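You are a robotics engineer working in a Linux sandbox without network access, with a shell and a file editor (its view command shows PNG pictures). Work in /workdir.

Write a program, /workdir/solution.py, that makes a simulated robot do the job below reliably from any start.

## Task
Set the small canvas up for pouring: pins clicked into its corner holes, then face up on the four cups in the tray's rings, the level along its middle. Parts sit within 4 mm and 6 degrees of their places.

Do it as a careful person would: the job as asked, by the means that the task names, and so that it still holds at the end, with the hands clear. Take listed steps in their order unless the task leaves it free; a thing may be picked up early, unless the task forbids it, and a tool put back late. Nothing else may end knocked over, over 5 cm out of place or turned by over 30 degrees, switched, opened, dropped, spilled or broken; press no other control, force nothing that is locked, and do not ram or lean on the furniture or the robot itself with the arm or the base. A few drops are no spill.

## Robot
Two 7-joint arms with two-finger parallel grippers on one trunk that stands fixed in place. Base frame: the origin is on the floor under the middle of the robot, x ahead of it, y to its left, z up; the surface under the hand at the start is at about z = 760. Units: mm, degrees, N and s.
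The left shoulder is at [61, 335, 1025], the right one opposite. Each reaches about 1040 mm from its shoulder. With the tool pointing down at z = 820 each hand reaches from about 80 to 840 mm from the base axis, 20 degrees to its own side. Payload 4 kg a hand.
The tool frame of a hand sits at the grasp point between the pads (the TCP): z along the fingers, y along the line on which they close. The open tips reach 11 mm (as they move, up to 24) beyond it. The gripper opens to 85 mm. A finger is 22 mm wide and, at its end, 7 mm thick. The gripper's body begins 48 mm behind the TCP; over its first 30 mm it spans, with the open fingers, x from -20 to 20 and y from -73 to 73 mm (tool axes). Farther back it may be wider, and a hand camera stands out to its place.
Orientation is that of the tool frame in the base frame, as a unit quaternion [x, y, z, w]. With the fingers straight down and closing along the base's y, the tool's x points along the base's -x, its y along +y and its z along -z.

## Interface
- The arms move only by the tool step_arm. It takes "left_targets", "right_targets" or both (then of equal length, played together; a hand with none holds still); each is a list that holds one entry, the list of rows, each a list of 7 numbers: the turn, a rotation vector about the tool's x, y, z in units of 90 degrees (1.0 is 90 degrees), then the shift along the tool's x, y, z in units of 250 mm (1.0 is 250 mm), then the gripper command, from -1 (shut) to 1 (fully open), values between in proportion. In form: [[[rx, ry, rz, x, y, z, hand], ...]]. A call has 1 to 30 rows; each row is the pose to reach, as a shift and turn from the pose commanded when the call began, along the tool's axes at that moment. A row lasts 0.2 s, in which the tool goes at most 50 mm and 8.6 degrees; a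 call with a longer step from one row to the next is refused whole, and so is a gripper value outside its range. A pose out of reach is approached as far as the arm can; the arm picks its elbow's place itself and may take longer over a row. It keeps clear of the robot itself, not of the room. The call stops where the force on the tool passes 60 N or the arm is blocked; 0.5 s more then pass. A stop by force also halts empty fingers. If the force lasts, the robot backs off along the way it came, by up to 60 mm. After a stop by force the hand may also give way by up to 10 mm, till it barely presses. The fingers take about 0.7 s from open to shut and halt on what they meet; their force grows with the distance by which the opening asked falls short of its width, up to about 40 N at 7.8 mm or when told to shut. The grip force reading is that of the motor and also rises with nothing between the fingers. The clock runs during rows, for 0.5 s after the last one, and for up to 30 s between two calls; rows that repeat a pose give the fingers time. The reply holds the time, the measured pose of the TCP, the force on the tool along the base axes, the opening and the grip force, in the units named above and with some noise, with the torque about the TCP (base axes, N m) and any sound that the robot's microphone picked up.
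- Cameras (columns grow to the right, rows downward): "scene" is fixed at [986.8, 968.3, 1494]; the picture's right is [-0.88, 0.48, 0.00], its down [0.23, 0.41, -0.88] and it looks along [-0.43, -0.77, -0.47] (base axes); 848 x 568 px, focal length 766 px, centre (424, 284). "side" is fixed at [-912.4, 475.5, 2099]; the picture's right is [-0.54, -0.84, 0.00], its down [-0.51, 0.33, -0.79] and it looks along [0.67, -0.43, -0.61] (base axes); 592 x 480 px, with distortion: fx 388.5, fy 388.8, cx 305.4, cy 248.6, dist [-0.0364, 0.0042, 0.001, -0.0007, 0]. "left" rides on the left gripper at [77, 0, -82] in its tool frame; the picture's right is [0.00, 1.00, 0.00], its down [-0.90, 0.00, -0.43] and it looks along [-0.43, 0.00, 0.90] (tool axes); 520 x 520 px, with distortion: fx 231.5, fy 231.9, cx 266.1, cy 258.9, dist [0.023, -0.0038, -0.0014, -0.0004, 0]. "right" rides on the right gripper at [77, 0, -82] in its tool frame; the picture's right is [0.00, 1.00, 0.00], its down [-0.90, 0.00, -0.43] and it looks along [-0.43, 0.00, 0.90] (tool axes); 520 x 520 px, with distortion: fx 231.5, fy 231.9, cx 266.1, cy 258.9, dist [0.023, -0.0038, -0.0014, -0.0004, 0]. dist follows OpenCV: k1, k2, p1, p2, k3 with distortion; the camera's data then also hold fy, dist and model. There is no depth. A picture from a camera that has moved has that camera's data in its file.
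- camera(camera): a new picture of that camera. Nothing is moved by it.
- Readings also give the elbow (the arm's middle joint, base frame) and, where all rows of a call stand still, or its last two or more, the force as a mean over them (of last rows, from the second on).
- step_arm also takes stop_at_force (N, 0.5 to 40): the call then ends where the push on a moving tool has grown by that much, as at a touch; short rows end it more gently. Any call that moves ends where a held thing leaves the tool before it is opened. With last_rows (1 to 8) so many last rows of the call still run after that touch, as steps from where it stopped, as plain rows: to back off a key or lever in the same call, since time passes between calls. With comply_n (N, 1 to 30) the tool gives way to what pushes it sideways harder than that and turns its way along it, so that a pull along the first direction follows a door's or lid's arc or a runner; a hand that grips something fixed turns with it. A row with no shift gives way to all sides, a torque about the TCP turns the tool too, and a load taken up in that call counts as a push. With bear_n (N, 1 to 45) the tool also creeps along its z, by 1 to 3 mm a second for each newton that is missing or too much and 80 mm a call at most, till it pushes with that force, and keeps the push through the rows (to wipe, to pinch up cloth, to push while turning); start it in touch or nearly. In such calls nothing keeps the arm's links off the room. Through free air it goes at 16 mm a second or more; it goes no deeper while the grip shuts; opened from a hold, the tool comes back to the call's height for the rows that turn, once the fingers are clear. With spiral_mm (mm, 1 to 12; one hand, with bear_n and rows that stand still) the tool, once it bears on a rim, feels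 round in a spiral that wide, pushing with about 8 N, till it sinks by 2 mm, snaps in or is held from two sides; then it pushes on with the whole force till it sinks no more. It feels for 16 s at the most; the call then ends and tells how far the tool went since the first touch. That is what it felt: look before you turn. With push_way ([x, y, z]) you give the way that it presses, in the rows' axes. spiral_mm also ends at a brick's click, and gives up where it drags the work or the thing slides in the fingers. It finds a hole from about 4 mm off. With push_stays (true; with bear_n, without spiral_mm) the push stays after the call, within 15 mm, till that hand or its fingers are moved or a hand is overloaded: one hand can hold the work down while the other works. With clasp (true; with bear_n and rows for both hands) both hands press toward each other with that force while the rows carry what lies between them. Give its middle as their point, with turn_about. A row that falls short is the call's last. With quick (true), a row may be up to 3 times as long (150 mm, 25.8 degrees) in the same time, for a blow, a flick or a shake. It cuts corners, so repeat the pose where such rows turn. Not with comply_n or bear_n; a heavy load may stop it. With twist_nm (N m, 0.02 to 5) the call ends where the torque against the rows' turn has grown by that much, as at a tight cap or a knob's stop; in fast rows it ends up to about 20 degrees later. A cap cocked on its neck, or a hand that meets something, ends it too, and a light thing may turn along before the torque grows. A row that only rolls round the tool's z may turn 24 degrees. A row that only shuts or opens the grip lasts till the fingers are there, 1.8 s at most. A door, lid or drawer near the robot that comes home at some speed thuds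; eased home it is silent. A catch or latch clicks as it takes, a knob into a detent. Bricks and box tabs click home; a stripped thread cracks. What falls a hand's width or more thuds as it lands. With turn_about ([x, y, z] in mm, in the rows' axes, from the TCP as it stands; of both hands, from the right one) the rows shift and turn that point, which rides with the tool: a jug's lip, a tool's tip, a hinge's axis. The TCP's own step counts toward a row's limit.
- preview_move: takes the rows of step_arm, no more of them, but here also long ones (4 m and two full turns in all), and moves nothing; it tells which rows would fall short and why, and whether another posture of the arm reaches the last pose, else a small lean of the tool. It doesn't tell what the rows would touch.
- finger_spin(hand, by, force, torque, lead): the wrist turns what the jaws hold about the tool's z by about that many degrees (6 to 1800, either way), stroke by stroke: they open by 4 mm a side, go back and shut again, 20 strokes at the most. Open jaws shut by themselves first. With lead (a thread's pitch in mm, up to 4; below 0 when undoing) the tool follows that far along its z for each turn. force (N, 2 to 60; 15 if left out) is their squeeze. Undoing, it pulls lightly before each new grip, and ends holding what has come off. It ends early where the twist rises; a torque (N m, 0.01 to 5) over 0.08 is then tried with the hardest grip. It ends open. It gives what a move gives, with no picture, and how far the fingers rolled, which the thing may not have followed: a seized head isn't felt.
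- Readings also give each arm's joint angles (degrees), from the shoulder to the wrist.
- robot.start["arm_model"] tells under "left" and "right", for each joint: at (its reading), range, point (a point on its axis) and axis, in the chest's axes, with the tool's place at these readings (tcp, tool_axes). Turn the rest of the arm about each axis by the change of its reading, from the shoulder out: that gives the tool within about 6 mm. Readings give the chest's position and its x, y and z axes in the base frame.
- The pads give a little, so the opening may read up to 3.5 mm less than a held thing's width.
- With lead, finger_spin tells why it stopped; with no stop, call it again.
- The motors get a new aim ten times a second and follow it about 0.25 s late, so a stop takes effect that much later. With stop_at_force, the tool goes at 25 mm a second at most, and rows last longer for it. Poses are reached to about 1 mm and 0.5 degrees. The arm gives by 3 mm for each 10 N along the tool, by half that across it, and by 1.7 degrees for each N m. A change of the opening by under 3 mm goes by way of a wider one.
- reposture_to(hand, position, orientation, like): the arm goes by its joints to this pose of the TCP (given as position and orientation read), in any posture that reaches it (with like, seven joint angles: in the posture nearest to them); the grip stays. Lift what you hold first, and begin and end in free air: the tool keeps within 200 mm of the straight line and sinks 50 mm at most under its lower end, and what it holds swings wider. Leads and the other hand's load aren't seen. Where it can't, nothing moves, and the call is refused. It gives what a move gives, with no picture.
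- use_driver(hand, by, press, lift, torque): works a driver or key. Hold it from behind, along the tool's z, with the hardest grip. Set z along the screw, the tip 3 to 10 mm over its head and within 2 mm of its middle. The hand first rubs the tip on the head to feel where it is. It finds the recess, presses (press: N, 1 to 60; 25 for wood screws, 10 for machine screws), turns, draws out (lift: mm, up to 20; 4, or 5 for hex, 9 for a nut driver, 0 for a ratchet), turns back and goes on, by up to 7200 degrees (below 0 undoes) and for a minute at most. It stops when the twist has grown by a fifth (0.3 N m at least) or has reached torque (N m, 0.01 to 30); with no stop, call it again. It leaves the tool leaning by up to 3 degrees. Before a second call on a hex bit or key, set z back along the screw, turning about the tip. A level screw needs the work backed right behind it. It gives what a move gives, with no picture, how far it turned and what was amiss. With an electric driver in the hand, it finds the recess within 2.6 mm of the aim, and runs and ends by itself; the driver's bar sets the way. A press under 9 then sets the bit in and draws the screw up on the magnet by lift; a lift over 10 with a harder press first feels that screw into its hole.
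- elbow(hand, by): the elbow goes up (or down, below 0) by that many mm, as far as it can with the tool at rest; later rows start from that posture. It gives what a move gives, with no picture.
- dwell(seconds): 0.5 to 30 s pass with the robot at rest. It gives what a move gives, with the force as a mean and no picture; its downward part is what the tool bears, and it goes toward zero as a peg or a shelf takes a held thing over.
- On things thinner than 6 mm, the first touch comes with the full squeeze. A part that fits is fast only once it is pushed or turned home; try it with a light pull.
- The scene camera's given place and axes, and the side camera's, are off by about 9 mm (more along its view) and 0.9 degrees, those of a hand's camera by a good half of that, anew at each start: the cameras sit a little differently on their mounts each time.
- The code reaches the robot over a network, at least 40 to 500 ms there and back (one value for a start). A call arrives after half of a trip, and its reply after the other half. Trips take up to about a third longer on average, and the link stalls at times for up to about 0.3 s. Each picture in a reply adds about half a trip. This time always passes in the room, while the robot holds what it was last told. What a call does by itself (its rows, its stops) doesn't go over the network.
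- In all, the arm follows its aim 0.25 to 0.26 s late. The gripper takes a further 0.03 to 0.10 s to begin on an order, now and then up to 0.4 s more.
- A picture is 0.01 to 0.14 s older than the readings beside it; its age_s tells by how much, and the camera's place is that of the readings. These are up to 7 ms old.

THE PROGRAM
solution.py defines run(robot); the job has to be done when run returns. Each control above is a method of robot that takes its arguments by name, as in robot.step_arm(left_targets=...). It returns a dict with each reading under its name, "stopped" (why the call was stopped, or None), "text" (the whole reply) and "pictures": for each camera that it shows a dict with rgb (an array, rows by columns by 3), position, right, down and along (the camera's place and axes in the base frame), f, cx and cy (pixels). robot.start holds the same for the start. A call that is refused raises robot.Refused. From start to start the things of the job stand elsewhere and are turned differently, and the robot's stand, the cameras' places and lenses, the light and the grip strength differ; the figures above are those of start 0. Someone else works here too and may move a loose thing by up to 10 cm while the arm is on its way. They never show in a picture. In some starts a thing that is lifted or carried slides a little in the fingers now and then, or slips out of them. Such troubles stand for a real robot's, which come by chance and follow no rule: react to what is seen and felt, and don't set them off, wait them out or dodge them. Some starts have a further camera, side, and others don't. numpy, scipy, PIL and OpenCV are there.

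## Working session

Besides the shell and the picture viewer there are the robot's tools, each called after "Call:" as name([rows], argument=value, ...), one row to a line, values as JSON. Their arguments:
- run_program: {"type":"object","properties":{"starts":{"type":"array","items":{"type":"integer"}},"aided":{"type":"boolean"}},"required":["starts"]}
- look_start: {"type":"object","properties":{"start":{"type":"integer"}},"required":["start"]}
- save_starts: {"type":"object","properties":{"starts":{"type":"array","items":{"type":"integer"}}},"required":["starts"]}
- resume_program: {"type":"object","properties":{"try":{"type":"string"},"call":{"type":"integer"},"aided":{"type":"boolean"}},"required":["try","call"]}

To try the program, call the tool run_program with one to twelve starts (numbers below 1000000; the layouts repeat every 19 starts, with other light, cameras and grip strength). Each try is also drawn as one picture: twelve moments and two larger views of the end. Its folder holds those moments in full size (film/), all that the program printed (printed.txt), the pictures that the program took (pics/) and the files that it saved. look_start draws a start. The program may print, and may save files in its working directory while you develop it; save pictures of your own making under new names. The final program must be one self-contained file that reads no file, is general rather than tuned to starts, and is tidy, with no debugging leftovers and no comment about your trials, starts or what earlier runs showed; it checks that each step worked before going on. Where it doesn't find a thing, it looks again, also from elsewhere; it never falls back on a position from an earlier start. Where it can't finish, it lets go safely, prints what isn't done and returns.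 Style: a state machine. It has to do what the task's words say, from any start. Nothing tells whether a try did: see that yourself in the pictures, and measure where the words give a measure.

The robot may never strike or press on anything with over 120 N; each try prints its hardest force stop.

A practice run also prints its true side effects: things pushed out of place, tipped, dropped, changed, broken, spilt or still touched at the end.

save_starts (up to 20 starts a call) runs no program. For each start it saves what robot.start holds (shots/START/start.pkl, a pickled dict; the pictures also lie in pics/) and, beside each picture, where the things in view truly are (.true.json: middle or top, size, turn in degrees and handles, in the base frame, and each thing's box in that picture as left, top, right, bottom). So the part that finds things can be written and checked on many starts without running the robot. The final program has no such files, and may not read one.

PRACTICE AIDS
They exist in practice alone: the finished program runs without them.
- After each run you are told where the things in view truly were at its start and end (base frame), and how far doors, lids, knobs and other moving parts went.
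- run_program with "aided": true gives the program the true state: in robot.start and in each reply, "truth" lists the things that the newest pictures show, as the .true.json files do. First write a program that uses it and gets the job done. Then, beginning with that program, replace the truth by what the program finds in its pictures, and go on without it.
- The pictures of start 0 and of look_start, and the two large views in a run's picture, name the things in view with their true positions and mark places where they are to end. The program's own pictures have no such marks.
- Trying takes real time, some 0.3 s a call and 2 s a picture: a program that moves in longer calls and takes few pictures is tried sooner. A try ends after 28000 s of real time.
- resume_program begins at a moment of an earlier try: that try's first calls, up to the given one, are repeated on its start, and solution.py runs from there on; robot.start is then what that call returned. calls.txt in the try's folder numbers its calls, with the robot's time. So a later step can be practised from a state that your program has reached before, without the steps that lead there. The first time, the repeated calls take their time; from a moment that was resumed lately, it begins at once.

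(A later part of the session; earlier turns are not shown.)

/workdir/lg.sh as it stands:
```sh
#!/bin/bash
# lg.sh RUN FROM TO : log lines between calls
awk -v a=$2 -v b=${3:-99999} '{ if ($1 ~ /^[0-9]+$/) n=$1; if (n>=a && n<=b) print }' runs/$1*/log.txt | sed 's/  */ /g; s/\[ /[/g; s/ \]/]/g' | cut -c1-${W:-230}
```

Call:
run_program(starts=[20,21,22,23,24,25,26,27,28,29,30,31], aided=true)

```text
start 20: the program ran to its end; ended at 723 s after 377 calls; force stops 0; side effects: none; picture: runs/027_start20/film.png
truly, at the start (base frame, mm): drip tray middle [620.0, -100.0, 776.0], turned -90.0 degrees; riser cup middle [567.0, -297.0, 793.0], turned 16.0 degrees; riser cup middle [460.0, -202.0, 793.0], turned 4.0 degrees; riser cup middle [711.0, -291.0, 793.0], turned 96.0 degrees; riser cup middle [740.0, -469.0, 792.0], turned 103.0 degrees; small canvas middle [645.0, 173.0, 777.0], turned -90.0 degrees; pocket level middle [599.0, -424.0, 783.0], turned 34.0 degrees; giant push pin middle [429.0, -59.0, 777.0], turned 161.0 degrees; giant push pin middle [404.0, -59.0, 769.0], turned -167.0 degrees; giant push pin middle [410.0, 157.0, 771.0], turned -75.0 degrees; giant push pin middle [434.0, 249.0, 777.0], turned -112.0 degrees; cork block middle [485.0, 160.0, 776.0], turned -90.0 degrees; blue work board middle [585.0, -100.0, 764.0], turned -90.0 degrees; paint cup middle [760.0, -675.0, 816.0], turned -70.0 degrees; stand cup middle [837.0, -525.0, 786.0], turned -10.0 degrees
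truly, at the end (base frame, mm): drip tray middle [620.0, -100.0, 776.0], turned -90.0 degrees; riser cup middle [559.0, -14.0, 797.0], turned 16.0 degrees; riser cup middle [681.0, -15.0, 797.0], turned 4.0 degrees; riser cup middle [679.0, -187.0, 797.0], turned 96.0 degrees; riser cup middle [561.0, -186.0, 797.0], turned 59.0 degrees; small canvas middle [620.0, -100.0, 855.0], turned -90.0 degrees; pocket level middle [622.0, -99.0, 879.0], turned 90.0 degrees; giant push pin middle [560.0, -15.0, 839.0], turned 17.0 degrees; giant push pin middle [680.0, -186.0, 839.0], turned 35.0 degrees; giant push pin middle [560.0, -186.0, 839.0], turned -87.0 degrees; pour stand leaflet middle [578.0, 542.0, 893.0], turned -59.0 degrees; cork block middle [485.0, 160.0, 776.0], turned -90.0 degrees
truly, parts that move: dryer switch slides from 0 (shut) to 16 (open) mm: -0 at the start, -0 to -0 on the way, -0 at the end
377 The canvas is set up for pouring.
calls 377 setbacks 0 real 1119

start 21: the program ran to its end; ended at 1093 s after 543 calls; force stops 0; side effects: none; picture: runs/027_start21/film.png
truly, at the start (base frame, mm): drip tray middle [570.0, 0.0, 776.0], turned -90.0 degrees; riser cup middle [560.0, -219.0, 793.0], turned -177.0 degrees; riser cup middle [575.0, -308.0, 793.0], turned 93.0 degrees; riser cup middle [693.0, -300.0, 793.0], turned 80.0 degrees; riser cup middle [588.0, -405.0, 790.0], turned -9.0 degrees; small canvas middle [629.0, 285.0, 777.0], turned -82.0 degrees; pocket level middle [433.0, -301.0, 783.0], turned -82.0 degrees; giant push pin middle [355.0, 207.0, 771.0], turned -121.0 degrees; giant push pin middle [400.0, 114.0, 777.0], turned -147.0 degrees; giant push pin middle [396.0, 28.0, 777.0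], turned -108.0 degrees; giant push pin middle [405.0, 405.0, 769.0], turned -109.0 degrees; blue work board middle [535.0, 0.0, 764.0], turned -90.0 degrees; cork block middle [435.0, 260.0, 776.0], turned -90.0 degrees; teal paint bottle middle [824.0, 92.0, 870.0], turned -91.0 degrees; gold paint bottle middle [823.0, 47.0, 870.0], turned -91.0 degrees; cream paint bottle middle [824.0, 3.0, 870.0], turned -91.0 degrees
truly, at the end (base frame, mm): drip tray middle [570.0, 0.0, 776.0], turned -90.0 degrees; riser cup middle [629.0, 85.0, 797.0], turned -177.0 degrees; riser cup middle [510.0, 86.0, 797.0], turned 93.0 degrees; riser cup middle [631.0, -85.0, 797.0], turned 80.0 degrees; riser cup middle [510.0, -86.0, 797.0], turned -10.0 degrees; small canvas middle [569.0, 1.0, 856.0], turned -90.0 degrees; pocket level middle [569.0, 0.0, 880.0], turned -90.0 degrees; giant push pin middle [509.0, 86.0, 840.0], turned -67.0 degrees; giant push pin middle [629.0, -84.0, 839.0], turned 33.0 degrees; giant push pin middle [509.0, -85.0, 839.0], turned 19.0 degrees; giant push pin middle [629.0, 87.0, 839.0], turned -93.0 degrees; cork block middle [435.0, 260.0, 776.0], turned -90.0 degrees; pour stand leaflet middle [540.0, 673.0, 893.0], turned -60.0 degrees; paint cup middle [710.0, -575.0, 816.0], turned -70.0 degrees
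truly, parts that move: teal paint bottle nozzle turns from 0 (shut) to 180 (open) degrees: 0 at the start, 0 to 0 on the way, 0 at the end; dark blue paint bottle nozzle turns from 0 (shut) to 180 (open) degrees: 0 at the start, 0 to 0 on the way, 0 at the end
91 SEAT_PIN: the left arm fell short of [648. 240. 846.]
119 SURVEY: the left arm fell short of [ 454.  404. 1060.]
142 SURVEY: the left arm fell short of [ 482.  345. 1060.]
512 The canvas is set up for pouring.
calls 512 setbacks 3 real 1544

start 22: the program ran to its end; ended at 905 s after 402 calls; force stops 0; side effects: none; picture: runs/027_start22/film.png
truly, at the start (base frame, mm): drip tray middle [620.0, 50.0, 776.0], turned -90.0 degrees; riser cup middle [527.0, -166.0, 793.0], turned -142.0 degrees; riser cup middle [544.0, -350.0, 790.0], turned -96.0 degrees; riser cup middle [696.0, -156.0, 793.0], turned -133.0 degrees; riser cup middle [729.0, -341.0, 791.0], turned -52.0 degrees; small canvas middle [670.0, 326.0, 777.0], turned 93.0 degrees; pocket level middle [386.0, -33.0, 769.0], turned -103.0 degrees; giant push pin middle [450.0, 277.0, 777.0], turned -1.0 degrees; giant push pin middle [419.0, 472.0, 769.0], turned 49.0 degrees; giant push pin middle [535.0, 332.0, 777.0], turned -126.0 degrees; giant push pin middle [461.0, -33.0, 777.0], turned -30.0 degrees; cork block middle [485.0, 310.0, 776.0], turned -90.0 degrees; blue work board middle [585.0, 50.0, 764.0], turned -90.0 degrees; stand cup middle [837.0, -375.0, 786.0], turned -10.0 degrees; dark blue paint bottle middle [876.0, -41.0, 870.0], turned -92.0 degrees; paint cup middle [760.0, -525.0, 816.0], turned -70.0 degrees
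truly, at the end (base frame, mm): drip tray middle [620.0, 50.0, 776.0], turned -90.0 degrees; riser cup middle [680.0, -36.0, 797.0], turned -143.0 degrees; riser cup middle [561.0, -36.0, 797.0], turned -96.0 degrees; riser cup middle [680.0, 137.0, 797.0], turned -133.0 degrees; riser cup middle [561.0, 135.0, 797.0], turned -53.0 degrees; small canvas middle [620.0, 51.0, 856.0], turned 90.0 degrees; pocket level middle [620.0, 50.0, 879.0], turned 90.0 degrees; giant push pin middle [679.0, 136.0, 839.0], turned 29.0 degrees; giant push pin middle [560.0, -35.0, 840.0], turned 49.0 degrees; giant push pin middle [680.0, -35.0, 839.0], turned 142.0 degrees; giant push pin middle [560.0, 136.0, 839.0], turned 141.0 degrees; cork block middle [485.0, 310.0, 776.0], turned -90.0 degrees; pour stand leaflet middle [578.0, 722.0, 893.0], turned -59.0 degrees
402 The canvas is set up for pouring.
calls 402 setbacks 0 real 1329

start 23: the program ran to its end; ended at 700 s after 362 calls; force stops 0; side effects: none; picture: runs/027_start23/film.png
truly, at the start (base frame, mm): drip tray middle [670.0, 0.0, 776.0], turned -90.0 degrees; riser cup middle [604.0, -195.0, 793.0], turned -106.0 degrees; riser cup middle [566.0, -351.0, 793.0], turned 151.0 degrees; riser cup middle [779.0, -208.0, 793.0], turned 95.0 degrees; riser cup middle [744.0, -353.0, 793.0], turned -177.0 degrees; small canvas middle [727.0, 310.0, 777.0], turned 84.0 degrees; pocket level middle [457.0, -179.0, 775.0], turned -93.0 degrees; giant push pin middle [501.0, 156.0, 777.0], turned -171.0 degrees; giant push pin middle [489.0, 57.0, 777.0], turned -103.0 degrees; giant push pin middle [585.0, 175.0, 777.0], turned 153.0 degrees; giant push pin middle [484.0, 328.0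, 777.0], turned 4.0 degrees; cork block middle [535.0, 260.0, 776.0], turned -90.0 degrees; blue work board middle [635.0, 0.0, 764.0], turned -90.0 degrees
truly, at the end (base frame, mm): drip tray middle [670.0, 0.0, 776.0], turned -90.0 degrees; riser cup middle [730.0, 85.0, 797.0], turned -121.0 degrees; riser cup middle [609.0, -85.0, 797.0], turned 151.0 degrees; riser cup middle [730.0, -86.0, 797.0], turned 96.0 degrees; riser cup middle [610.0, 86.0, 797.0], turned -177.0 degrees; small canvas middle [670.0, 0.0, 855.0], turned 90.0 degrees; pocket level middle [670.0, 0.0, 879.0], turned 90.0 degrees; cork block middle [535.0, 260.0, 776.0], turned -90.0 degrees; pour stand leaflet middle [623.0, 669.0, 893.0], turned -59.0 degrees
362 The canvas is set up for pouring.
calls 362 setbacks 0 real 1188

start 24: the program ran to its end; ended at 961 s after 408 calls; force stops 0; side effects: none; picture: runs/027_start24/film.png
truly, at the start (base frame, mm): drip tray middle [670.0, 50.0, 776.0], turned -90.0 degrees; riser cup middle [452.0, 1.0, 790.0], turned 37.0 degrees; riser cup middle [640.0, -212.0, 793.0], turned -5.0 degrees; riser cup middle [756.0, -145.0, 793.0], turned -23.0 degrees; riser cup middle [730.0, -271.0, 793.0], turned -116.0 degrees; small canvas middle [704.0, 358.0, 777.0], turned 12.0 degrees; pocket level middle [507.0, -288.0, 783.0], turned -170.0 degrees; giant push pin middle [516.0, 414.0, 777.0], turned -71.0 degrees; giant push pin middle [466.0, 182.0, 773.0], turned -90.0 degrees; giant push pin middle [638.0, 214.0, 777.0], turned 46.0 degrees; giant push pin middle [461.0, 221.0, 771.0], turned -132.0 degrees; cork block middle [535.0, 310.0, 776.0], turned -90.0 degrees; blue work board middle [635.0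, 50.0, 764.0], turned -90.0 degrees; teal paint bottle middle [924.0, 142.0, 870.0], turned -91.0 degrees; gold paint bottle middle [923.0, 97.0, 870.0], turned -91.0 degrees; cream paint bottle middle [924.0, 53.0, 870.0], turned -91.0 degrees
truly, at the end (base frame, mm): drip tray middle [670.0, 50.0, 776.0], turned -90.0 degrees; riser cup middle [729.0, -36.0, 797.0], turned -53.0 degrees; riser cup middle [609.0, 135.0, 797.0], turned -5.0 degrees; riser cup middle [730.0, 135.0, 797.0], turned -24.0 degrees; riser cup middle [610.0, -35.0, 797.0], turned -116.0 degrees; small canvas middle [671.0, 50.0, 855.0], turned 90.0 degrees; pocket level middle [673.0, 48.0, 879.0], turned 90.0 degrees; cork block middle [535.0, 310.0, 776.0], turned -90.0 degrees; pour stand leaflet middle [636.0, 705.0, 893.0], turned -58.0 degrees
128 PICK_PIN: the pin has moved
407 The canvas is set up for pouring.
calls 407 setbacks 1 real 1441

start 25: the program ran to its end; ended at 845 s after 415 calls; force stops 0; side effects: none; picture: runs/027_start25/film.png
truly, at the start (base frame, mm): drip tray middle [605.0, -3.0, 776.0], turned -90.0 degrees; riser cup middle [444.0, -1.0, 793.0], turned 98.0 degrees; riser cup middle [488.0, -323.0, 793.0], turned -28.0 degrees; riser cup middle [663.0, -216.0, 793.0], turned 113.0 degrees; riser cup middle [680.0, -420.0, 785.0], turned -58.0 degrees; small canvas middle [682.0, 238.0, 777.0], turned -5.0 degrees; pocket level middle [420.0, -147.0, 783.0], turned -84.0 degrees; giant push pin middle [399.0, 175.0, 771.0], turned 73.0 degrees; giant push pin middle [457.0, 379.0, 774.0], turned -176.0 degrees; giant push pin middle [419.0, 85.0, 777.0], turned -45.0 degrees; giant push pin middle [510.0, 207.0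, 777.0], turned -170.0 degrees; cork block middle [472.0, 258.0, 776.0], turned -90.0 degrees; blue work board middle [570.0, -2.0, 764.0], turned -90.0 degrees; teal paint bottle middle [874.0, 92.0, 870.0], turned -91.0 degrees; gold paint bottle middle [873.0, 47.0, 870.0], turned -91.0 degrees; cream paint bottle middle [874.0, 3.0, 870.0], turned -91.0 degrees
truly, at the end (base frame, mm): drip tray middle [605.0, -3.0, 776.0], turned -90.0 degrees; riser cup middle [665.0, -88.0, 797.0], turned 98.0 degrees; riser cup middle [545.0, 85.0, 797.0], turned -31.0 degrees; riser cup middle [666.0, 84.0, 797.0], turned 113.0 degrees; riser cup middle [544.0, -88.0, 797.0], turned -58.0 degrees; small canvas middle [605.0, -3.0, 855.0], turned -91.0 degrees; pocket level middle [606.0, -3.0, 879.0], turned -91.0 degrees; giant push pin middle [544.0, -88.0, 839.0], turned 152.0 degrees; giant push pin middle [667.0, 82.0, 839.0], turned -54.0 degrees; giant push pin middle [547.0, 83.0, 840.0], turned 148.0 degrees; cork block middle [472.0, 258.0, 776.0], turned -90.0 degrees; pour stand leaflet middle [579.0, 672.0, 893.0], turned -57.0 degrees
truly, parts that move: teal paint bottle nozzle turns from 0 (shut) to 180 (open) degrees: 0 at the start, 0 to 0 on the way, 0 at the end
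415 The canvas is set up for pouring.
calls 415 setbacks 0 real 1328

start 26: the program ran to its end; ended at 755 s after 394 calls; force stops 0; side effects: none; picture: runs/027_start26/film.png
truly, at the start (base frame, mm): drip tray middle [670.0, 0.0, 776.0], turned -90.0 degrees; riser cup middle [647.0, -228.0, 793.0], turned -136.0 degrees; riser cup middle [631.0, -358.0, 793.0], turned -152.0 degrees; riser cup middle [778.0, -200.0, 793.0], turned -135.0 degrees; riser cup middle [740.0, -310.0, 793.0], turned 120.0 degrees; small canvas middle [695.0, 273.0, 777.0], turned -90.0 degrees; pocket level middle [504.0, -252.0, 783.0], turned -34.0 degrees; giant push pin middle [490.0, 42.0, 777.0], turned 11.0 degrees; giant push pin middle [590.0, 406.0, 769.0], turned 151.0 degrees; giant push pin middle [484.0, 151.0, 777.0], turned -43.0 degrees; giant push pin middle [521.0, -49.0, 777.0], turned -3.0 degrees; cork block middle [535.0, 260.0, 776.0], turned -90.0 degrees; blue work board middle [635.0, 0.0, 764.0], turned -90.0 degrees; teal paint bottle middle [924.0, 92.0, 870.0], turned -91.0 degrees; gold paint bottle middle [923.0, 47.0, 870.0], turned -91.0 degrees; cream paint bottle middle [924.0, 3.0, 870.0], turned -91.0 degrees
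truly, at the end (base frame, mm): drip tray middle [670.0, 0.0, 776.0], turned -90.0 degrees; riser cup middle [729.0, -86.0, 797.0], turned -137.0 degrees; riser cup middle [610.0, -86.0, 797.0], turned -152.0 degrees; riser cup middle [730.0, 84.0, 797.0], turned -136.0 degrees; riser cup middle [609.0, 86.0, 797.0], turned 120.0 degrees; small canvas middle [670.0, 0.0, 855.0], turned -90.0 degrees; pocket level middle [670.0, -1.0, 879.0], turned -90.0 degrees; giant push pin middle [610.0, 85.0, 839.0], turned 146.0 degrees; giant push pin middle [610.0, -86.0, 839.0], turned 156.0 degrees; giant push pin middle [730.0, 85.0, 839.0], turned 60.0 degrees; cork block middle [535.0, 260.0, 776.0], turned -90.0 degrees; pour stand leaflet middle [644.0, 682.0, 893.0], turned -61.0 degrees
394 The canvas is set up for pouring.
calls 394 setbacks 0 real 1233

start 27: the program ran to its end; ended at 884 s after 413 calls; force stops 0; side effects: none; picture: runs/027_start27/film.png
truly, at the start (base frame, mm): drip tray middle [635.0, 8.0, 776.0], turned -89.0 degrees; riser cup middle [460.0, 24.0, 793.0], turned -92.0 degrees; riser cup middle [408.0, -266.0, 791.0], turned 118.0 degrees; riser cup middle [681.0, -229.0, 793.0], turned -120.0 degrees; riser cup middle [686.0, -346.0, 793.0], turned 60.0 degrees; small canvas middle [645.0, 273.0, 777.0], turned -90.0 degrees; pocket level middle [497.0, -354.0, 783.0], turned 93.0 degrees; giant push pin middle [537.0, 329.0, 777.0], turned -172.0 degrees; giant push pin middle [409.0, -5.0, 769.0], turned -177.0 degrees; giant push pin middle [409.0, 107.0, 769.0], turned 5.0 degrees; giant push pin middle [406.0, 231.0, 771.0], turned 88.0 degrees; blue work board middle [585.0, 0.0, 764.0],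 turned -90.0 degrees; cork block middle [485.0, 260.0, 776.0], turned -90.0 degrees
truly, at the end (base frame, mm): drip tray middle [635.0, 8.0, 776.0], turned -89.0 degrees; riser cup middle [695.0, 94.0, 797.0], turned -137.0 degrees; riser cup middle [575.0, 92.0, 797.0], turned 74.0 degrees; riser cup middle [696.0, -77.0, 797.0], turned -121.0 degrees; riser cup middle [577.0, -78.0, 797.0], turned 54.0 degrees; small canvas middle [635.0, 9.0, 856.0], turned -89.0 degrees; pocket level middle [635.0, 10.0, 880.0], turned 91.0 degrees; giant push pin middle [694.0, 95.0, 839.0], turned -37.0 degrees; giant push pin middle [574.0, 93.0, 839.0], turned 74.0 degrees; cork block middle [485.0, 260.0, 776.0], turned -90.0 degrees; pour stand leaflet middle [583.0, 670.0, 893.0], turned -58.0 degrees
287 PICK_CUP: the cup has moved
413 The canvas is set up for pouring.
calls 413 setbacks 1 real 1345

start 28: the program ran to its end; ended at 819 s after 398 calls; force stops 0; side effects: none; picture: runs/027_start28/film.png
truly, at the start (base frame, mm): drip tray middle [620.0, 0.0, 776.0], turned -90.0 degrees; riser cup middle [571.0, -283.0, 793.0], turned 51.0 degrees; riser cup middle [589.0, -374.0, 793.0], turned 174.0 degrees; riser cup middle [690.0, -215.0, 793.0], turned 50.0 degrees; riser cup middle [690.0, -310.0, 793.0], turned 120.0 degrees; small canvas middle [642.0, 292.0, 777.0], turned -14.0 degrees; pocket level middle [432.0, -85.0, 783.0], turned 94.0 degrees; giant push pin middle [480.0, 95.0, 777.0], turned 65.0 degrees; giant push pin middle [404.0, 59.0, 779.0], turned -97.0 degrees; giant push pin middle [403.0, 313.0, 769.0], turned 159.0 degrees; giant push pin middle [400.0, 162.0, 769.0], turned 19.0 degrees; cork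 block middle [485.0, 260.0, 776.0], turned -90.0 degrees; blue work board middle [585.0, 0.0, 764.0], turned -90.0 degrees
truly, at the end (base frame, mm): drip tray middle [620.0, 0.0, 776.0], turned -90.0 degrees; riser cup middle [681.0, -85.0, 797.0], turned 50.0 degrees; riser cup middle [560.0, -85.0, 797.0], turned 174.0 degrees; riser cup middle [679.0, 84.0, 797.0], turned 64.0 degrees; riser cup middle [560.0, 86.0, 797.0], turned 121.0 degrees; small canvas middle [621.0, 0.0, 855.0], turned -90.0 degrees; pocket level middle [622.0, 1.0, 879.0], turned 90.0 degrees; giant push pin middle [561.0, 86.0, 839.0], turned 102.0 degrees; giant push pin middle [681.0, 85.0, 839.0], turned 56.0 degrees; giant push pin middle [561.0, -85.0, 839.0], turned -49.0 degrees; giant push pin middle [681.0, -86.0, 839.0], turned -57.0 degrees; cork block middle [485.0, 260.0, 776.0], turned -90.0 degrees; pour stand leaflet middle [578.0, 652.0, 893.0], turned -60.0 degrees
256 PICK_CUP: the cup has moved
398 The canvas is set up for pouring.
calls 398 setbacks 1 real 1359

start 29: the program ran to its end; ended at 980 s after 452 calls; force stops 0; side effects: none; picture: runs/027_start29/film.png
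truly, at the start (base frame, mm): drip tray middle [610.0, -82.0, 776.0], turned -89.0 degrees; riser cup middle [443.0, -174.0, 793.0], turned 45.0 degrees; riser cup middle [589.0, -486.0, 790.0], turned -79.0 degrees; riser cup middle [704.0, -290.0, 793.0], turned -180.0 degrees; riser cup middle [684.0, -392.0, 793.0], turned 121.0 degrees; small canvas middle [674.0, 241.0, 777.0], turned -3.0 degrees; pocket level middle [467.0, -412.0, 783.0], turned 97.0 degrees; giant push pin middle [523.0, 105.0, 777.0], turned -88.0 degrees; giant push pin middle [517.0, 188.0, 777.0], turned 25.0 degrees; giant push pin middle [426.0, -36.0, 777.0], turned 67.0 degrees; giant push pin middle [420.0, -104.0, 777.0], turned -7.0 degrees; cork block middle [473.0, 176.0, 776.0], turned -89.0 degrees; blue work board middle [575.0, -83.0, 764.0], turned -89.0 degrees
truly, at the end (base frame, mm): drip tray middle [610.0, -82.0, 776.0], turned -89.0 degrees; riser cup middle [669.0, 4.0, 797.0], turned 45.0 degrees; riser cup middle [552.0, -170.0, 797.0], turned -79.0 degrees; riser cup middle [670.0, -167.0, 797.0], turned -179.0 degrees; riser cup middle [548.0, 3.0, 797.0], turned 121.0 degrees; small canvas middle [610.0, -83.0, 855.0], turned -89.0 degrees; pocket level middle [610.0, -82.0, 879.0], turned 91.0 degrees; giant push pin middle [552.0, -170.0, 839.0], turned -35.0 degrees; giant push pin middle [672.0, -168.0, 839.0], turned 155.0 degrees; pour stand leaflet middle [580.0, 578.0, 893.0], turned -63.0 degrees; cork block middle [473.0, 176.0, 776.0], turned -89.0 degrees
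truly, parts that move: dryer switch slides from 0 (shut) to 16 (open) mm: -0 at the start, -0 to -0 on the way, -0 at the end; dark blue paint bottle nozzle turns from 0 (shut) to 180 (open) degrees: 0 at the start, 0 to 0 on the way, 0 at the end
59 PICK_PIN: the pin has moved
452 The canvas is set up for pouring.
calls 452 setbacks 1 real 1461

start 30: the program ran to its end; ended at 1014 s after 496 calls; force stops 0; side effects: none; picture: runs/027_start30/film.png
truly, at the start (base frame, mm): drip tray middle [622.0, -86.0, 776.0], turned -91.0 degrees; riser cup middle [530.0, -268.0, 793.0], turned -6.0 degrees; riser cup middle [429.0, -134.0, 793.0], turned 111.0 degrees; riser cup middle [674.0, -489.0, 790.0], turned -85.0 degrees; riser cup middle [649.0, -386.0, 793.0], turned -13.0 degrees; small canvas middle [654.0, 186.0, 777.0], turned -91.0 degrees; pocket level middle [506.0, -377.0, 783.0], turned -176.0 degrees; giant push pin middle [536.0, 262.0, 777.0], turned -32.0 degrees; giant push pin middle [475.0, 48.0, 777.0], turned -11.0 degrees; giant push pin middle [462.0, 242.0, 777.0], turned -29.0 degrees; giant push pin middle [435.0, -34.0, 777.0], turned 54.0 degrees; cork block middle [493.0, 177.0, 776.0], turned -91.0 degrees; blue work board middle [587.0, -85.0, 764.0], turned -91.0 degrees; teal paint bottle middle [874.0, -8.0, 870.0], turned -91.0 degrees
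truly, at the end (base frame, mm): drip tray middle [622.0, -86.0, 776.0], turned -91.0 degrees; riser cup middle [683.0, -3.0, 797.0], turned -6.0 degrees; riser cup middle [679.0, -173.0, 797.0], turned 112.0 degrees; riser cup middle [559.0, -169.0, 797.0], turned -85.0 degrees; riser cup middle [564.0, 2.0, 797.0], turned -13.0 degrees; small canvas middle [621.0, -86.0, 855.0], turned -91.0 degrees; pocket level middle [622.0, -85.0, 879.0], turned -92.0 degrees; giant push pin middle [683.0, -2.0, 839.0], turned 1.0 degrees; giant push pin middle [563.0, 1.0, 839.0], turned 2.0 degrees; giant push pin middle [679.0, -173.0, 839.0], turned -171.0 degrees; giant push pin middle [559.0, -170.0, 839.0], turned 22.0 degrees; pour stand leaflet middle [591.0, 559.0, 893.0], turned -66.0 degrees; cork block middle [493.0, 177.0, 776.0], turned -91.0 degrees
truly, parts that move: dryer switch slides from 0 (shut) to 16 (open) mm: -0 at the start, -0 to -0 on the way, -0 at the end; teal paint bottle nozzle turns from 0 (shut) to 180 (open) degrees: 0 at the start, 0 to 0 on the way, 0 at the end
64 TURN_PIN: the left arm stopped in row 13 (left hand): the held thing left the tool; the commanded pose is now the measured one
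166 TURN_PIN: the left arm stopped in row 9 (left hand): the held thing left the tool; the commanded pose is now the measured one
396 PASS_CANVAS: the left arm stopped in row 10 (left hand): the held thing left the tool; the commanded pose is now the measured one
496 The canvas is set up for pouring.
calls 496 setbacks 3 real 1544

start 31: the program ran to its end; ended at 914 s after 467 calls; force stops 0; side effects: none; picture: runs/027_start31/film.png
truly, at the start (base frame, mm): drip tray middle [670.0, 0.0, 776.0], turned -90.0 degrees; riser cup middle [661.0, -267.0, 793.0], turned 67.0 degrees; riser cup middle [625.0, -404.0, 790.0], turned 111.0 degrees; riser cup middle [808.0, -215.0, 792.0], turned -95.0 degrees; riser cup middle [784.0, -332.0, 793.0], turned 11.0 degrees; small canvas middle [714.0, 239.0, 777.0], turned -1.0 degrees; pocket level middle [526.0, -178.0, 783.0], turned -170.0 degrees; giant push pin middle [433.0, 279.0, 769.0], turned 144.0 degrees; giant push pin middle [481.0, 192.0, 777.0], turned 26.0 degrees; giant push pin middle [575.0, 241.0, 777.0], turned -24.0 degrees; giant push pin middle [483.0, 124.0, 777.0], turned -89.0 degrees; cork block middle [535.0, 260.0, 776.0], turned -90.0 degrees; blue work board middle [635.0, 0.0, 764.0], turned -90.0 degrees
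truly, at the end (base frame, mm): drip tray middle [670.0, 0.0, 776.0], turned -90.0 degrees; riser cup middle [730.0, -85.0, 797.0], turned 66.0 degrees; riser cup middle [610.0, -86.0, 797.0], turned 110.0 degrees; riser cup middle [732.0, 85.0, 797.0], turned -96.0 degrees; riser cup middle [609.0, 86.0, 797.0], turned 11.0 degrees; small canvas middle [670.0, 0.0, 855.0], turned 90.0 degrees; pocket level middle [670.0, 1.0, 879.0], turned -90.0 degrees; giant push pin middle [610.0, 86.0, 839.0], turned -83.0 degrees; giant push pin middle [730.0, 86.0, 839.0], turned 85.0 degrees; cork block middle [535.0, 260.0, 776.0], turned -90.0 degrees; pour stand leaflet middle [646.0, 677.0, 893.0], turned -62.0 degrees
truly, parts that move: teal paint bottle nozzle turns from 0 (shut) to 180 (open) degrees: 0 at the start, 0 to 0 on the way, 0 at the end; dark blue paint bottle nozzle turns from 0 (shut) to 180 (open) degrees: 0 at the start, 0 to 0 on the way, 0 at the end
266 PICK_CUP: the cup has moved
302 PLACE_CUP: the cup has slipped out of the right hand
303 RECOVER: the left arm stopped in row 1 (right hand): the held thing left the tool; the commanded pose is now the measured one
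411 LAY_LEVEL: the level can't be brought to its place
467 The canvas is set up for pouring.
calls 467 setbacks 4 real 1404
```

```bash
cd /workdir; for d in runs/027*; do echo -n "$d snaps $(grep -c snap $d/log.txt) press $(grep -c '== .* PRESS_PIN' $d/log.txt) turn $(grep -c '== .* TURN_PIN' $d/log.txt) laylevel $(grep -c '== .* LAY_LEVEL' $d/log.txt) regrip $(grep -c '== .* REGRIP' $d/log.txt) repo $(grep -c ' repo ' $d/log.txt) refused $(grep -c REFUSED $d/log.txt) heard: "; grep -o "'heard': '[^']*'" $d/log.txt | grep -v snap | sort | uniq -c | tr '\n' ' '; echo; done; cat ev.py; W=190 ./lg.sh 027_start21 70 150 | grep -v camera
```

```text
runs/027_start20 snaps 4 press 0 turn 1 laylevel 1 regrip 0 repo 0 refused 0 heard: 
runs/027_start21 snaps 4 press 0 turn 2 laylevel 1 regrip 0 repo 1 refused 31 heard: 
runs/027_start22 snaps 4 press 1 turn 1 laylevel 1 regrip 0 repo 0 refused 0 heard: 
runs/027_start23 snaps 4 press 0 turn 1 laylevel 1 regrip 0 repo 0 refused 0 heard: 
runs/027_start24 snaps 4 press 0 turn 1 laylevel 1 regrip 0 repo 1 refused 1 heard: 
runs/027_start25 snaps 4 press 1 turn 2 laylevel 1 regrip 0 repo 0 refused 0 heard: 
runs/027_start26 snaps 4 press 1 turn 1 laylevel 1 regrip 0 repo 0 refused 0 heard: 
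runs/027_start27 snaps 4 press 0 turn 2 laylevel 1 regrip 0 repo 0 refused 0 heard: 
runs/027_start28 snaps 4 press 0 turn 2 laylevel 1 regrip 0 repo 0 refused 0 heard: 
runs/027_start29 snaps 4 press 2 turn 2 laylevel 1 regrip 0 repo 0 refused 0 heard: 
runs/027_start30 snaps 4 press 0 turn 4 laylevel 1 regrip 0 repo 0 refused 0 heard: 
runs/027_start31 snaps 4 press 0 turn 1 laylevel 2 regrip 0 repo 0 refused 0 heard: 
"""events of runs: setbacks with the calls before, and true moves of things around them"""
import sys,glob,pickle,re,numpy as np
for d in sorted(glob.glob(f'/workdir/runs/{sys.argv[1]}*')):
    L=open(d+'/log.txt').read().split('\n'); V=pickle.load(open(d+'/views.pkl','rb')); n=0
    for i,l in enumerate(L):
        m=re.match(r'(\d+) ',l)
        if m: n=int(m[1])
        if l.startswith('!!') and 'set up' not in l:
            print(d[14:],n,l[3:70])
            for x in [x for x in L[max(0,i-8):i] if 'camera' not in x and not x.startswith('==')][-2:]: print('     ',re.sub(r' +',' ',re.sub(r'\[[-\d ]+\] ?(?=\d|$| )','',x))[:150])
            def known(vs):
                out=[]
                for v in vs:
                    for t in v['truth'] or []:
                        if t['name'].split()[-1] in('pin','cup','canvas','level','tray') and not any(np.linalg.norm(np.subtract(t['centre'],o['centre']))<3 and t['name']==o['name'] for o in out): out.append(t)
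                return out
            before=known([v for v in V if v['call']<n-(3 if 'moved' in l or 'longer' in l else 0)-4*('longer' in l)]); after=known([v for v in V if v['call']>n][:8])
            print('      new:',[(t['name'].split()[-1],[int(c) for c in t['centre']],t['tilt']) for t in after if not any(np.linalg.norm(np.subtract(t['centre'],o['centre']))<3 for o in before)])
70 step l 20 t161 [578.8 306.1 930.6] yaw-20 z0 F [0.3 -0.1 0.1] w 16.4 34.4 [9 34 10 81 -6 65 22] 
 T held pin err(own axes) [0.84 -0.06 0.17] true yaw/tilt 77.0 55 mine <579.3 306.0 907.8 y159.9 e-34.8 z34.8>
72 step l 20 t166 [572.3 383.6 892.5] yaw-60 z25 F [0. 0. -0.2] w 16.4 35.0 [-30 35 -14 95 -23 47 93] 
 T held pin err(own axes) [0.25 -0.41 0.62] true yaw/tilt 41.0 29 mine <577.5 374.7 872.1 y120.4 e-60.4 z60.4>
 > refit canvas_back_shape from <629.1 285.8 776.8 y98.2 e0.1 z0.1> [<629.3 285.3 777.0 y98.2 e0.0 z0.1> 0.97]
74 step l 14 t170 [613.4 306.2 866.5] yaw-37 z48 F [-0.4 -0.9 0.2] w 16.4 35.2 [-39 49 -27 96 -44 43 100] 
75 step l 14 t174 [647.2 240.4 844.4] yaw-30 z55 F [0. 0.3 -0.2] w 16.4 34.5 [-50 83 -80 120 -42 -42 114] 
76 step l 10 t176 [647.8 238.9 1060.7] yaw-30 z55 F [0.3 0.1 0.3] w 16.4 35.1 [-56 55 -94 109 -92 -35 138] 
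REFUSED reposture_to it found no way there; nothing moved
77 step l 16 t180 [562.9 296.9 1058.8] yaw-30 z62 F [1. 0.6 -0.9] w 16.4 34.3 [-76 66 -104 120 -104 -29 159] 
78 step l 16 t184 [477.5 354.9 1059.4] yaw-29 z37 F [-1.5 0. -0.1] w 16.4 34.1 [-72 70 -123 104 -125 -78 168] 
79 step l 16 t188 [398.4 409.8 1060.] yaw-0 z0 F [-0.4 0.8 -1.2] w 16.4 34.5 [-68 45 -107 97 -137 -97 142] 
REFUSED reposture_to it found no way there; nothing moved
80 step l 14 t192 [538. 314.5 938.5] yaw-5 z24 F [-0.3 0.1 -0.7] w 16.4 35.1 [-57 59 -95 110 -112 -61 132] 
81 step l 13 t195 [646.9 242.1 844.1] yaw-30 z55 F [0.4 -0.2 0.2] w 16.4 34.9 [-50 83 -80 120 -41 -43 113] 
82 step l 10 t198 [647.3 241.4 1058.3] yaw-30 z55 F [0. -0.3 0.] w 16.4 34.4 [-56 54 -93 110 -91 -33 137] 
REFUSED reposture_to it found no way there; nothing moved
83 step l 16 t202 [563.5 298.2 1061.7] yaw-29 z61 F [0.3 -0.2 -0.2] w 16.4 34.7 [-75 66 -106 119 -106 -31 162] 
84 step l 16 t206 [478.8 355.6 1062.6] yaw-29 z37 F [-0.5 -1.5 0.5] w 16.4 34.9 [-72 69 -122 104 -126 -78 168] 
85 step l 16 t210 [400.1 410.6 1063.] yaw-0 z0 F [0.2 -0.8 -0.1] w 16.4 34.8 [-68 45 -106 96 -137 -98 142] 
REFUSED reposture_to it found no way there; nothing moved
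86 step l 14 t213 [539.9 313.3 939.6] yaw-6 z25 F [0.4 -0.8 -0.6] w 16.4 35.1 [-57 59 -95 110 -112 -61 132] 
87 step l 13 t216 [650.3 238.7 844.3] yaw-30 z55 F [0.4 -0.2 0.3] w 16.4 34.9 [-50 83 -80 120 -40 -42 112] 
88 step l 10 t219 [647.8 239.3 1060.9] yaw-30 z55 F [0.9 0. -0.3] w 16.4 34.8 [-56 53 -93 109 -92 -32 138] 
REFUSED reposture_to it found no way there; nothing moved
89 step l 16 t223 [564.5 298.6 1060.3] yaw-29 z62 F [-0.3 1.3 1.1] w 16.4 34.9 [-76 66 -104 119 -106 -29 161] 
90 step l 16 t227 [478.7 354.5 1060.2] yaw-28 z37 F [0.7 0.2 1.] w 16.4 35.1 [-72 69 -122 104 -126 -77 168] 
91 step l 16 t231 [400.5 408.5 1058.1] yaw-0 z0 F [-1.1 -0.3 0.] w 16.4 34.8 [-68 44 -106 96 -137 -96 142] 
REFUSED reposture_to it found no way there; nothing moved
!! SEAT_PIN: the left arm fell short of [648. 240. 846.]
== 91 RECOVER real 331
92 step r 3 t232 [402.8 -407. 1061.9] yaw0 z1 F [-0. -0. 0.] w 85.3 0.1 [-11 6 2 97 0 77 13] 
== 92 SURVEY real 333
93 step l 17 t236 [414.2 409.1 1059.1] yaw25 z48 F [-0.5 -0.1 0.3] w 16.4 35.1 [-102 35 -133 138 -101 -58 87] 
94 step l 16 t238 [419.1 408.6 1061.3] yaw27 z56 F [-0.8 1.3 -0.2] w 16.4 34.4 [-101 39 -133 145 -87 -57 75] {'left hand out of reach, approached as far as the arm can': 'row 5 (row 5: joint
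95 step l 16 t242 [431.9 411.9 1060.] yaw8 z32 F [-0.4 0.1 -0.4] w 16.4 34.3 [-90 55 -124 117 -122 -70 131] 
96 step l 16 t246 [443.5 414.1 1057.3] yaw20 z9 F [0.1 0.2 -0.3] w 16.4 34.9 [-53 46 -91 82 -138 -105 128] 
97 step l 2 t247 [443.2 414.2 1060.3] yaw20 z9 F [-0.5 -0.2 0.6] w 16.4 34.8 [-53 46 -91 81 -138 -105 128] 
REFUSED reposture_to it found no way there; nothing moved
98 step l 16 t251 [433.7 413. 1059.7] yaw44 z46 F [0.6 0.1 0.3] w 16.4 34.6 [-94 24 -124 132 -104 -59 72] 
99 step l 16 t253 [430.6 413.7 1061.] yaw47 z58 F [-0.4 0.9 0.2] w 16.4 34.4 [-83 34 -125 145 -85 -72 52] {'left hand out of reach, approached as far as the arm can': 'row 6 (row 6: joint 4 
100 step l 16 t257 [421.9 408. 1064.] yaw17 z35 F [0.7 0. 0.3] w 16.4 35.6 [-92 56 -128 121 -120 -69 121] 
101 step l 16 t260 [413.4 403.3 1066.8] yaw24 z16 F [-1. 0.3 1.2] w 16.4 34.4 [-56 49 -95 81 -144 -108 123] 
REFUSED reposture_to it found no way there; nothing moved
102 step l 17 t265 [423.5 403.8 1064.7] yaw54 z43 F [-0.1 0.7 -0.9] w 16.4 34.7 [-97 26 -128 130 -111 -60 69] 
103 step l 16 t267 [427.9 403.8 1064.1] yaw59 z58 F [0.3 0. -0.9] w 16.4 34.3 [-98 29 -130 145 -84 -58 45] {'left hand out of reach, approached as far as the arm can': 'row 7 (row 7: joint 4
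104 step l 16 t271 [436.9 407.4 1059.5] yaw21 z37 F [-0.8 -0.5 0.] w 16.4 35.2 [-94 55 -124 121 -120 -61 120] 
105 step l 16 t274 [445.5 410.5 1055.1] yaw22 z11 F [0.1 0. -0.] w 16.4 34.6 [-56 48 -93 81 -141 -103 128] 
106 step l 2 t275 [444.6 409.1 1060.4] yaw22 z11 F [-0.3 0.1 0.4] w 16.4 34.3 [-56 48 -93 80 -141 -104 128] 
REFUSED reposture_to it found no way there; nothing moved
107 step l 16 t280 [433.6 411.4 1060.8] yaw47 z44 F [0.3 0.6 0.6] w 16.4 34.9 [-98 26 -125 131 -108 -56 74] 
108 step l 16 t281 [431. 411.2 1062.] yaw51 z58 F [0.6 0.4 -0.6] w 16.4 34.6 [-86 36 -127 145 -85 -70 51] {'left hand out of reach, approached as far as the arm can': 'row 6 (row 6: joint 4 
109 step l 16 t285 [420.3 407. 1064.8] yaw18 z36 F [0.5 0. 0.3] w 16.4 34.8 [-94 56 -128 121 -122 -66 123] 
110 step l 16 t289 [411.3 403.3 1068.4] yaw22 z16 F [0.1 0. -0.7] w 16.4 34.9 [-57 48 -94 81 -145 -107 125] 
REFUSED reposture_to it found no way there; nothing moved
111 step l 17 t293 [422.7 403.6 1065.4] yaw53 z43 F [-0.4 -0.4 -0.3] w 16.4 34.6 [-100 25 -129 130 -112 -58 71] 
112 step l 16 t296 [428. 402.6 1065.8] yaw58 z58 F [1.1 0.4 0.] w 16.4 34.4 [-82 36 -128 145 -87 -75 45] {'left hand out of reach, approached as far as the arm can': 'row 7 (row 7: joint 4 a
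113 step l 16 t300 [435.6 406.9 1061.] yaw21 z38 F [-0.1 -0.8 0.] w 16.4 34.4 [-94 55 -125 121 -120 -62 120] 
114 step l 16 t304 [444.1 410.3 1056.7] yaw21 z11 F [0.3 0.6 -0.] w 16.4 35.2 [-56 48 -93 81 -140 -104 128] 
115 step l 2 t305 [443.3 409.4 1059.4] yaw21 z11 F [0.1 0.4 0.2] w 16.4 34.5 [-56 48 -93 80 -141 -104 128] 
REFUSED reposture_to it found no way there; nothing moved
116 step l 16 t309 [433.2 409.7 1059.5] yaw47 z44 F [-1.6 0.1 -1.] w 16.4 34.6 [-97 26 -125 131 -107 -57 73] 
117 step l 16 t311 [431.1 410.5 1062.] yaw51 z58 F [-0.2 0.7 -0.4] w 16.4 35.2 [-86 36 -127 145 -85 -70 52] {'left hand out of reach, approached as far as the arm can': 'row 6 (row 6: joint 
118 step l 16 t315 [420.7 406.6 1064.3] yaw18 z36 F [-0.1 -0.2 -0.6] w 16.4 34.7 [-96 54 -126 121 -124 -62 125] 
119 step l 16 t318 [413. 404.3 1067.1] yaw22 z15 F [-0.1 0. -0.9] w 16.4 34.8 [-58 46 -92 81 -146 -106 128] 
REFUSED reposture_to it found no way there; nothing moved
!! SURVEY: the left arm fell short of [454. 404. 1060.]
== 119 RECOVER real 455
120 step r 3 t320 [402.8 -407. 1061.9] yaw0 z1 F [0. 0.1 -0.1] w 85.3 0.3 [-11 6 2 97 0 77 13] 
== 120 SURVEY real 456
121 step l 17 t324 [428.7 388.5 1065.1] yaw53 z41 F [0.6 0.2 -0.5] w 16.4 34.6 [-100 22 -128 128 -116 -56 73] 
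122 step l 17 t326 [436.6 382.2 1064.9] yaw60 z59 F [0.8 -0.3 -0.3] w 16.4 34.6 [-94 26 -128 145 -83 -57 41] {'left hand out of reach, approached as far as the arm can': 'row 8 (row 8: joint
123 step l 17 t330 [459. 373.7 1056.9] yaw21 z36 F [0. 0.5 0.4] w 16.4 35.5 [-86 54 -120 119 -120 -61 117] 
124 step l 16 t334 [476.5 368.3 1052.1] yaw22 z10 F [0.3 0.1 -0.5] w 16.4 34.9 [-45 49 -88 76 -139 -104 123] 
125 step l 2 t335 [475.4 368.1 1060.2] yaw22 z10 F [0.1 0. 0.] w 16.4 34.9 [-45 48 -89 75 -139 -105 123] 
REFUSED reposture_to it found no way there; nothing moved
126 step l 21 t340 [451.3 381.3 1061.] yaw54 z60 F [0.7 0.6 -0.2] w 16.4 34.6 [-77 31 -119 145 -80 -69 42] 
127 step l 21 t342 [451.7 381.4 1062.9] yaw54 z60 F [-0.3 0.4 -0.1] w 16.4 34.9 [-78 31 -120 145 -80 -69 43] {'left hand out of reach, approached as far as the arm can': 'row 2 (row 2: joint
128 step l 21 t346 [426.9 374.6 1063.4] yaw44 z8 F [0. 0.5 -0.1] w 16.4 35.3 [-63 48 -105 92 -139 -96 96] 
REFUSED reposture_to it found no way there; nothing moved
129 step l 20 t351 [446.1 364.4 1063.5] yaw68 z58 F [0.6 0.1 0.8] w 16.4 34.6 [-96 36 -127 145 -78 -49 33] 
130 step l 20 t352 [446.2 364.4 1063.4] yaw68 z58 F [0.6 -0.1 0.1] w 16.4 34.6 [-96 36 -127 145 -78 -49 33] {'left hand out of reach, approached as far as the arm can': 'row 1 (row 1: joint 
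131 step l 20 t357 [465. 369.7 1060.1] yaw46 z9 F [-0.1 -0.1 0.1] w 16.4 34.7 [-61 46 -99 89 -140 -89 99] 
132 step l 2 t358 [465. 369.7 1060.1] yaw46 z9 F [0.3 -0. -0.1] w 16.4 34.5 [-61 46 -99 89 -140 -89 99] 
REFUSED reposture_to it found no way there; nothing moved
133 step l 19 t363 [444.7 383.5 1061.8] yaw67 z58 F [0.8 -0.5 0.] w 16.4 35.1 [-97 35 -126 145 -78 -51 38] {'left hand out of reach, approached as far as the arm can': 'row 19 (row 19: joint
134 step l 19 t364 [446.1 383.9 1064.5] yaw66 z58 F [-0.5 0.5 -0.2] w 16.4 35.3 [-99 36 -126 145 -78 -49 39] {'left hand out of reach, approached as far as the arm can': 'row 2 (row 2: joint
135 step l 19 t368 [422.4 377.8 1063.9] yaw43 z13 F [0.6 -0.2 -0.2] w 16.4 34.9 [-71 47 -105 94 -144 -88 103] 
REFUSED reposture_to it found no way there; nothing moved
136 step l 20 t373 [442. 367.9 1063.7] yaw67 z58 F [0.2 -0.1 -1.1] w 16.4 34.9 [-101 36 -128 145 -79 -46 36] 
137 step l 20 t374 [443.7 368.5 1064.9] yaw67 z58 F [0.2 1.3 -0.3] w 16.4 34.5 [-101 36 -128 145 -78 -45 36] {'left hand out of reach, approached as far as the arm can': 'row 2 (row 2: joint
138 step l 20 t379 [462.3 373. 1061.8] yaw44 z8 F [0.2 -0.3 -0.1] w 16.4 34.4 [-62 44 -98 90 -140 -88 102] 
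139 step l 2 t380 [462.3 373. 1061.8] yaw44 z8 F [-0.2 0.1 -0.2] w 16.4 34.3 [-62 44 -98 90 -140 -88 102] 
REFUSED reposture_to it found no way there; nothing moved
140 step l 20 t385 [443.6 385.2 1063.5] yaw65 z58 F [0.6 1.2 0.5] w 16.4 34.5 [-97 36 -127 145 -79 -52 39] {'left hand out of reach, approached as far as the arm can': 'row 20 (row 20: joint
141 step l 19 t386 [445. 385.9 1065.7] yaw64 z58 F [0.1 -0.7 0.4] w 16.4 34.6 [-98 36 -127 145 -78 -51 41] {'left hand out of reach, approached as far as the arm can': 'row 2 (row 2: joint 4
142 step l 19 t390 [422.2 378.8 1063.6] yaw43 z12 F [0.1 -0.4 -0.4] w 16.4 34.9 [-71 46 -106 95 -143 -88 102] 
REFUSED reposture_to it found no way there; nothing moved
!! SURVEY: the left arm fell short of [482. 345. 1060.]
== 142 RECOVER real 555
143 step r 3 t392 [402.8 -407. 1061.9] yaw0 z0 F [-0. 0.1 0.2] w 85.3 0.0 [-11 6 2 97 0 77 13] 
== 143 SURVEY real 557
144 step l 20 t396 [459.4 392. 1062.9] yaw71 z60 F [0.3 -0.2 -0.2] w 16.4 35.0 [-111 31 -119 145 -58 -29 20] 
145 step l 20 t397 [461.4 392.2 1064.3] yaw71 z61 F [0. 0.1 -0.3] w 16.4 34.6 [-114 29 -118 145 -51 -26 16] {'left hand out of reach, approached as far as the arm can': 'row 2 (row 2: joint 
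146 step l 19 t402 [478.2 421. 1055.6] yaw44 z15 F [0.5 -0.1 -0.1] w 16.4 35.4 [-166 -30 -115 82 -38 96 5] 
147 step l 2 t403 [478.5 420.9 1060.5] yaw44 z15 F [0.7 0. 0.] w 16.4 34.4 [-166 -30 -115 81 -38 96 5] 
REFUSED reposture_to it found no way there; nothing moved
148 step l 14 t406 [401.4 410.7 1060.8] yaw-0 z0 F [0. -0.2 0.2] w 16.4 35.2 [-143 -14 -113 96 -13 79 32] 
REFUSED reposture_to it found no way there; nothing moved
149 step l 2 t408 [401.3 410.7 1060.8] yaw-0 z0 F [0.3 0.1 -0.1] w 16.4 35.4 [-143 -14 -113 96 -13 79 32] 
REFUSED reposture_to it found no way there; nothing moved
150 step l 6 t410 [398.2 409.6 1060.] yaw0 z0 F [-0.1 -0.2 -0.2] w 16.4 35.2 [-140 -14 -110 96 -13 79 32] 
REFUSED reposture_to it found no way there; nothing moved
```

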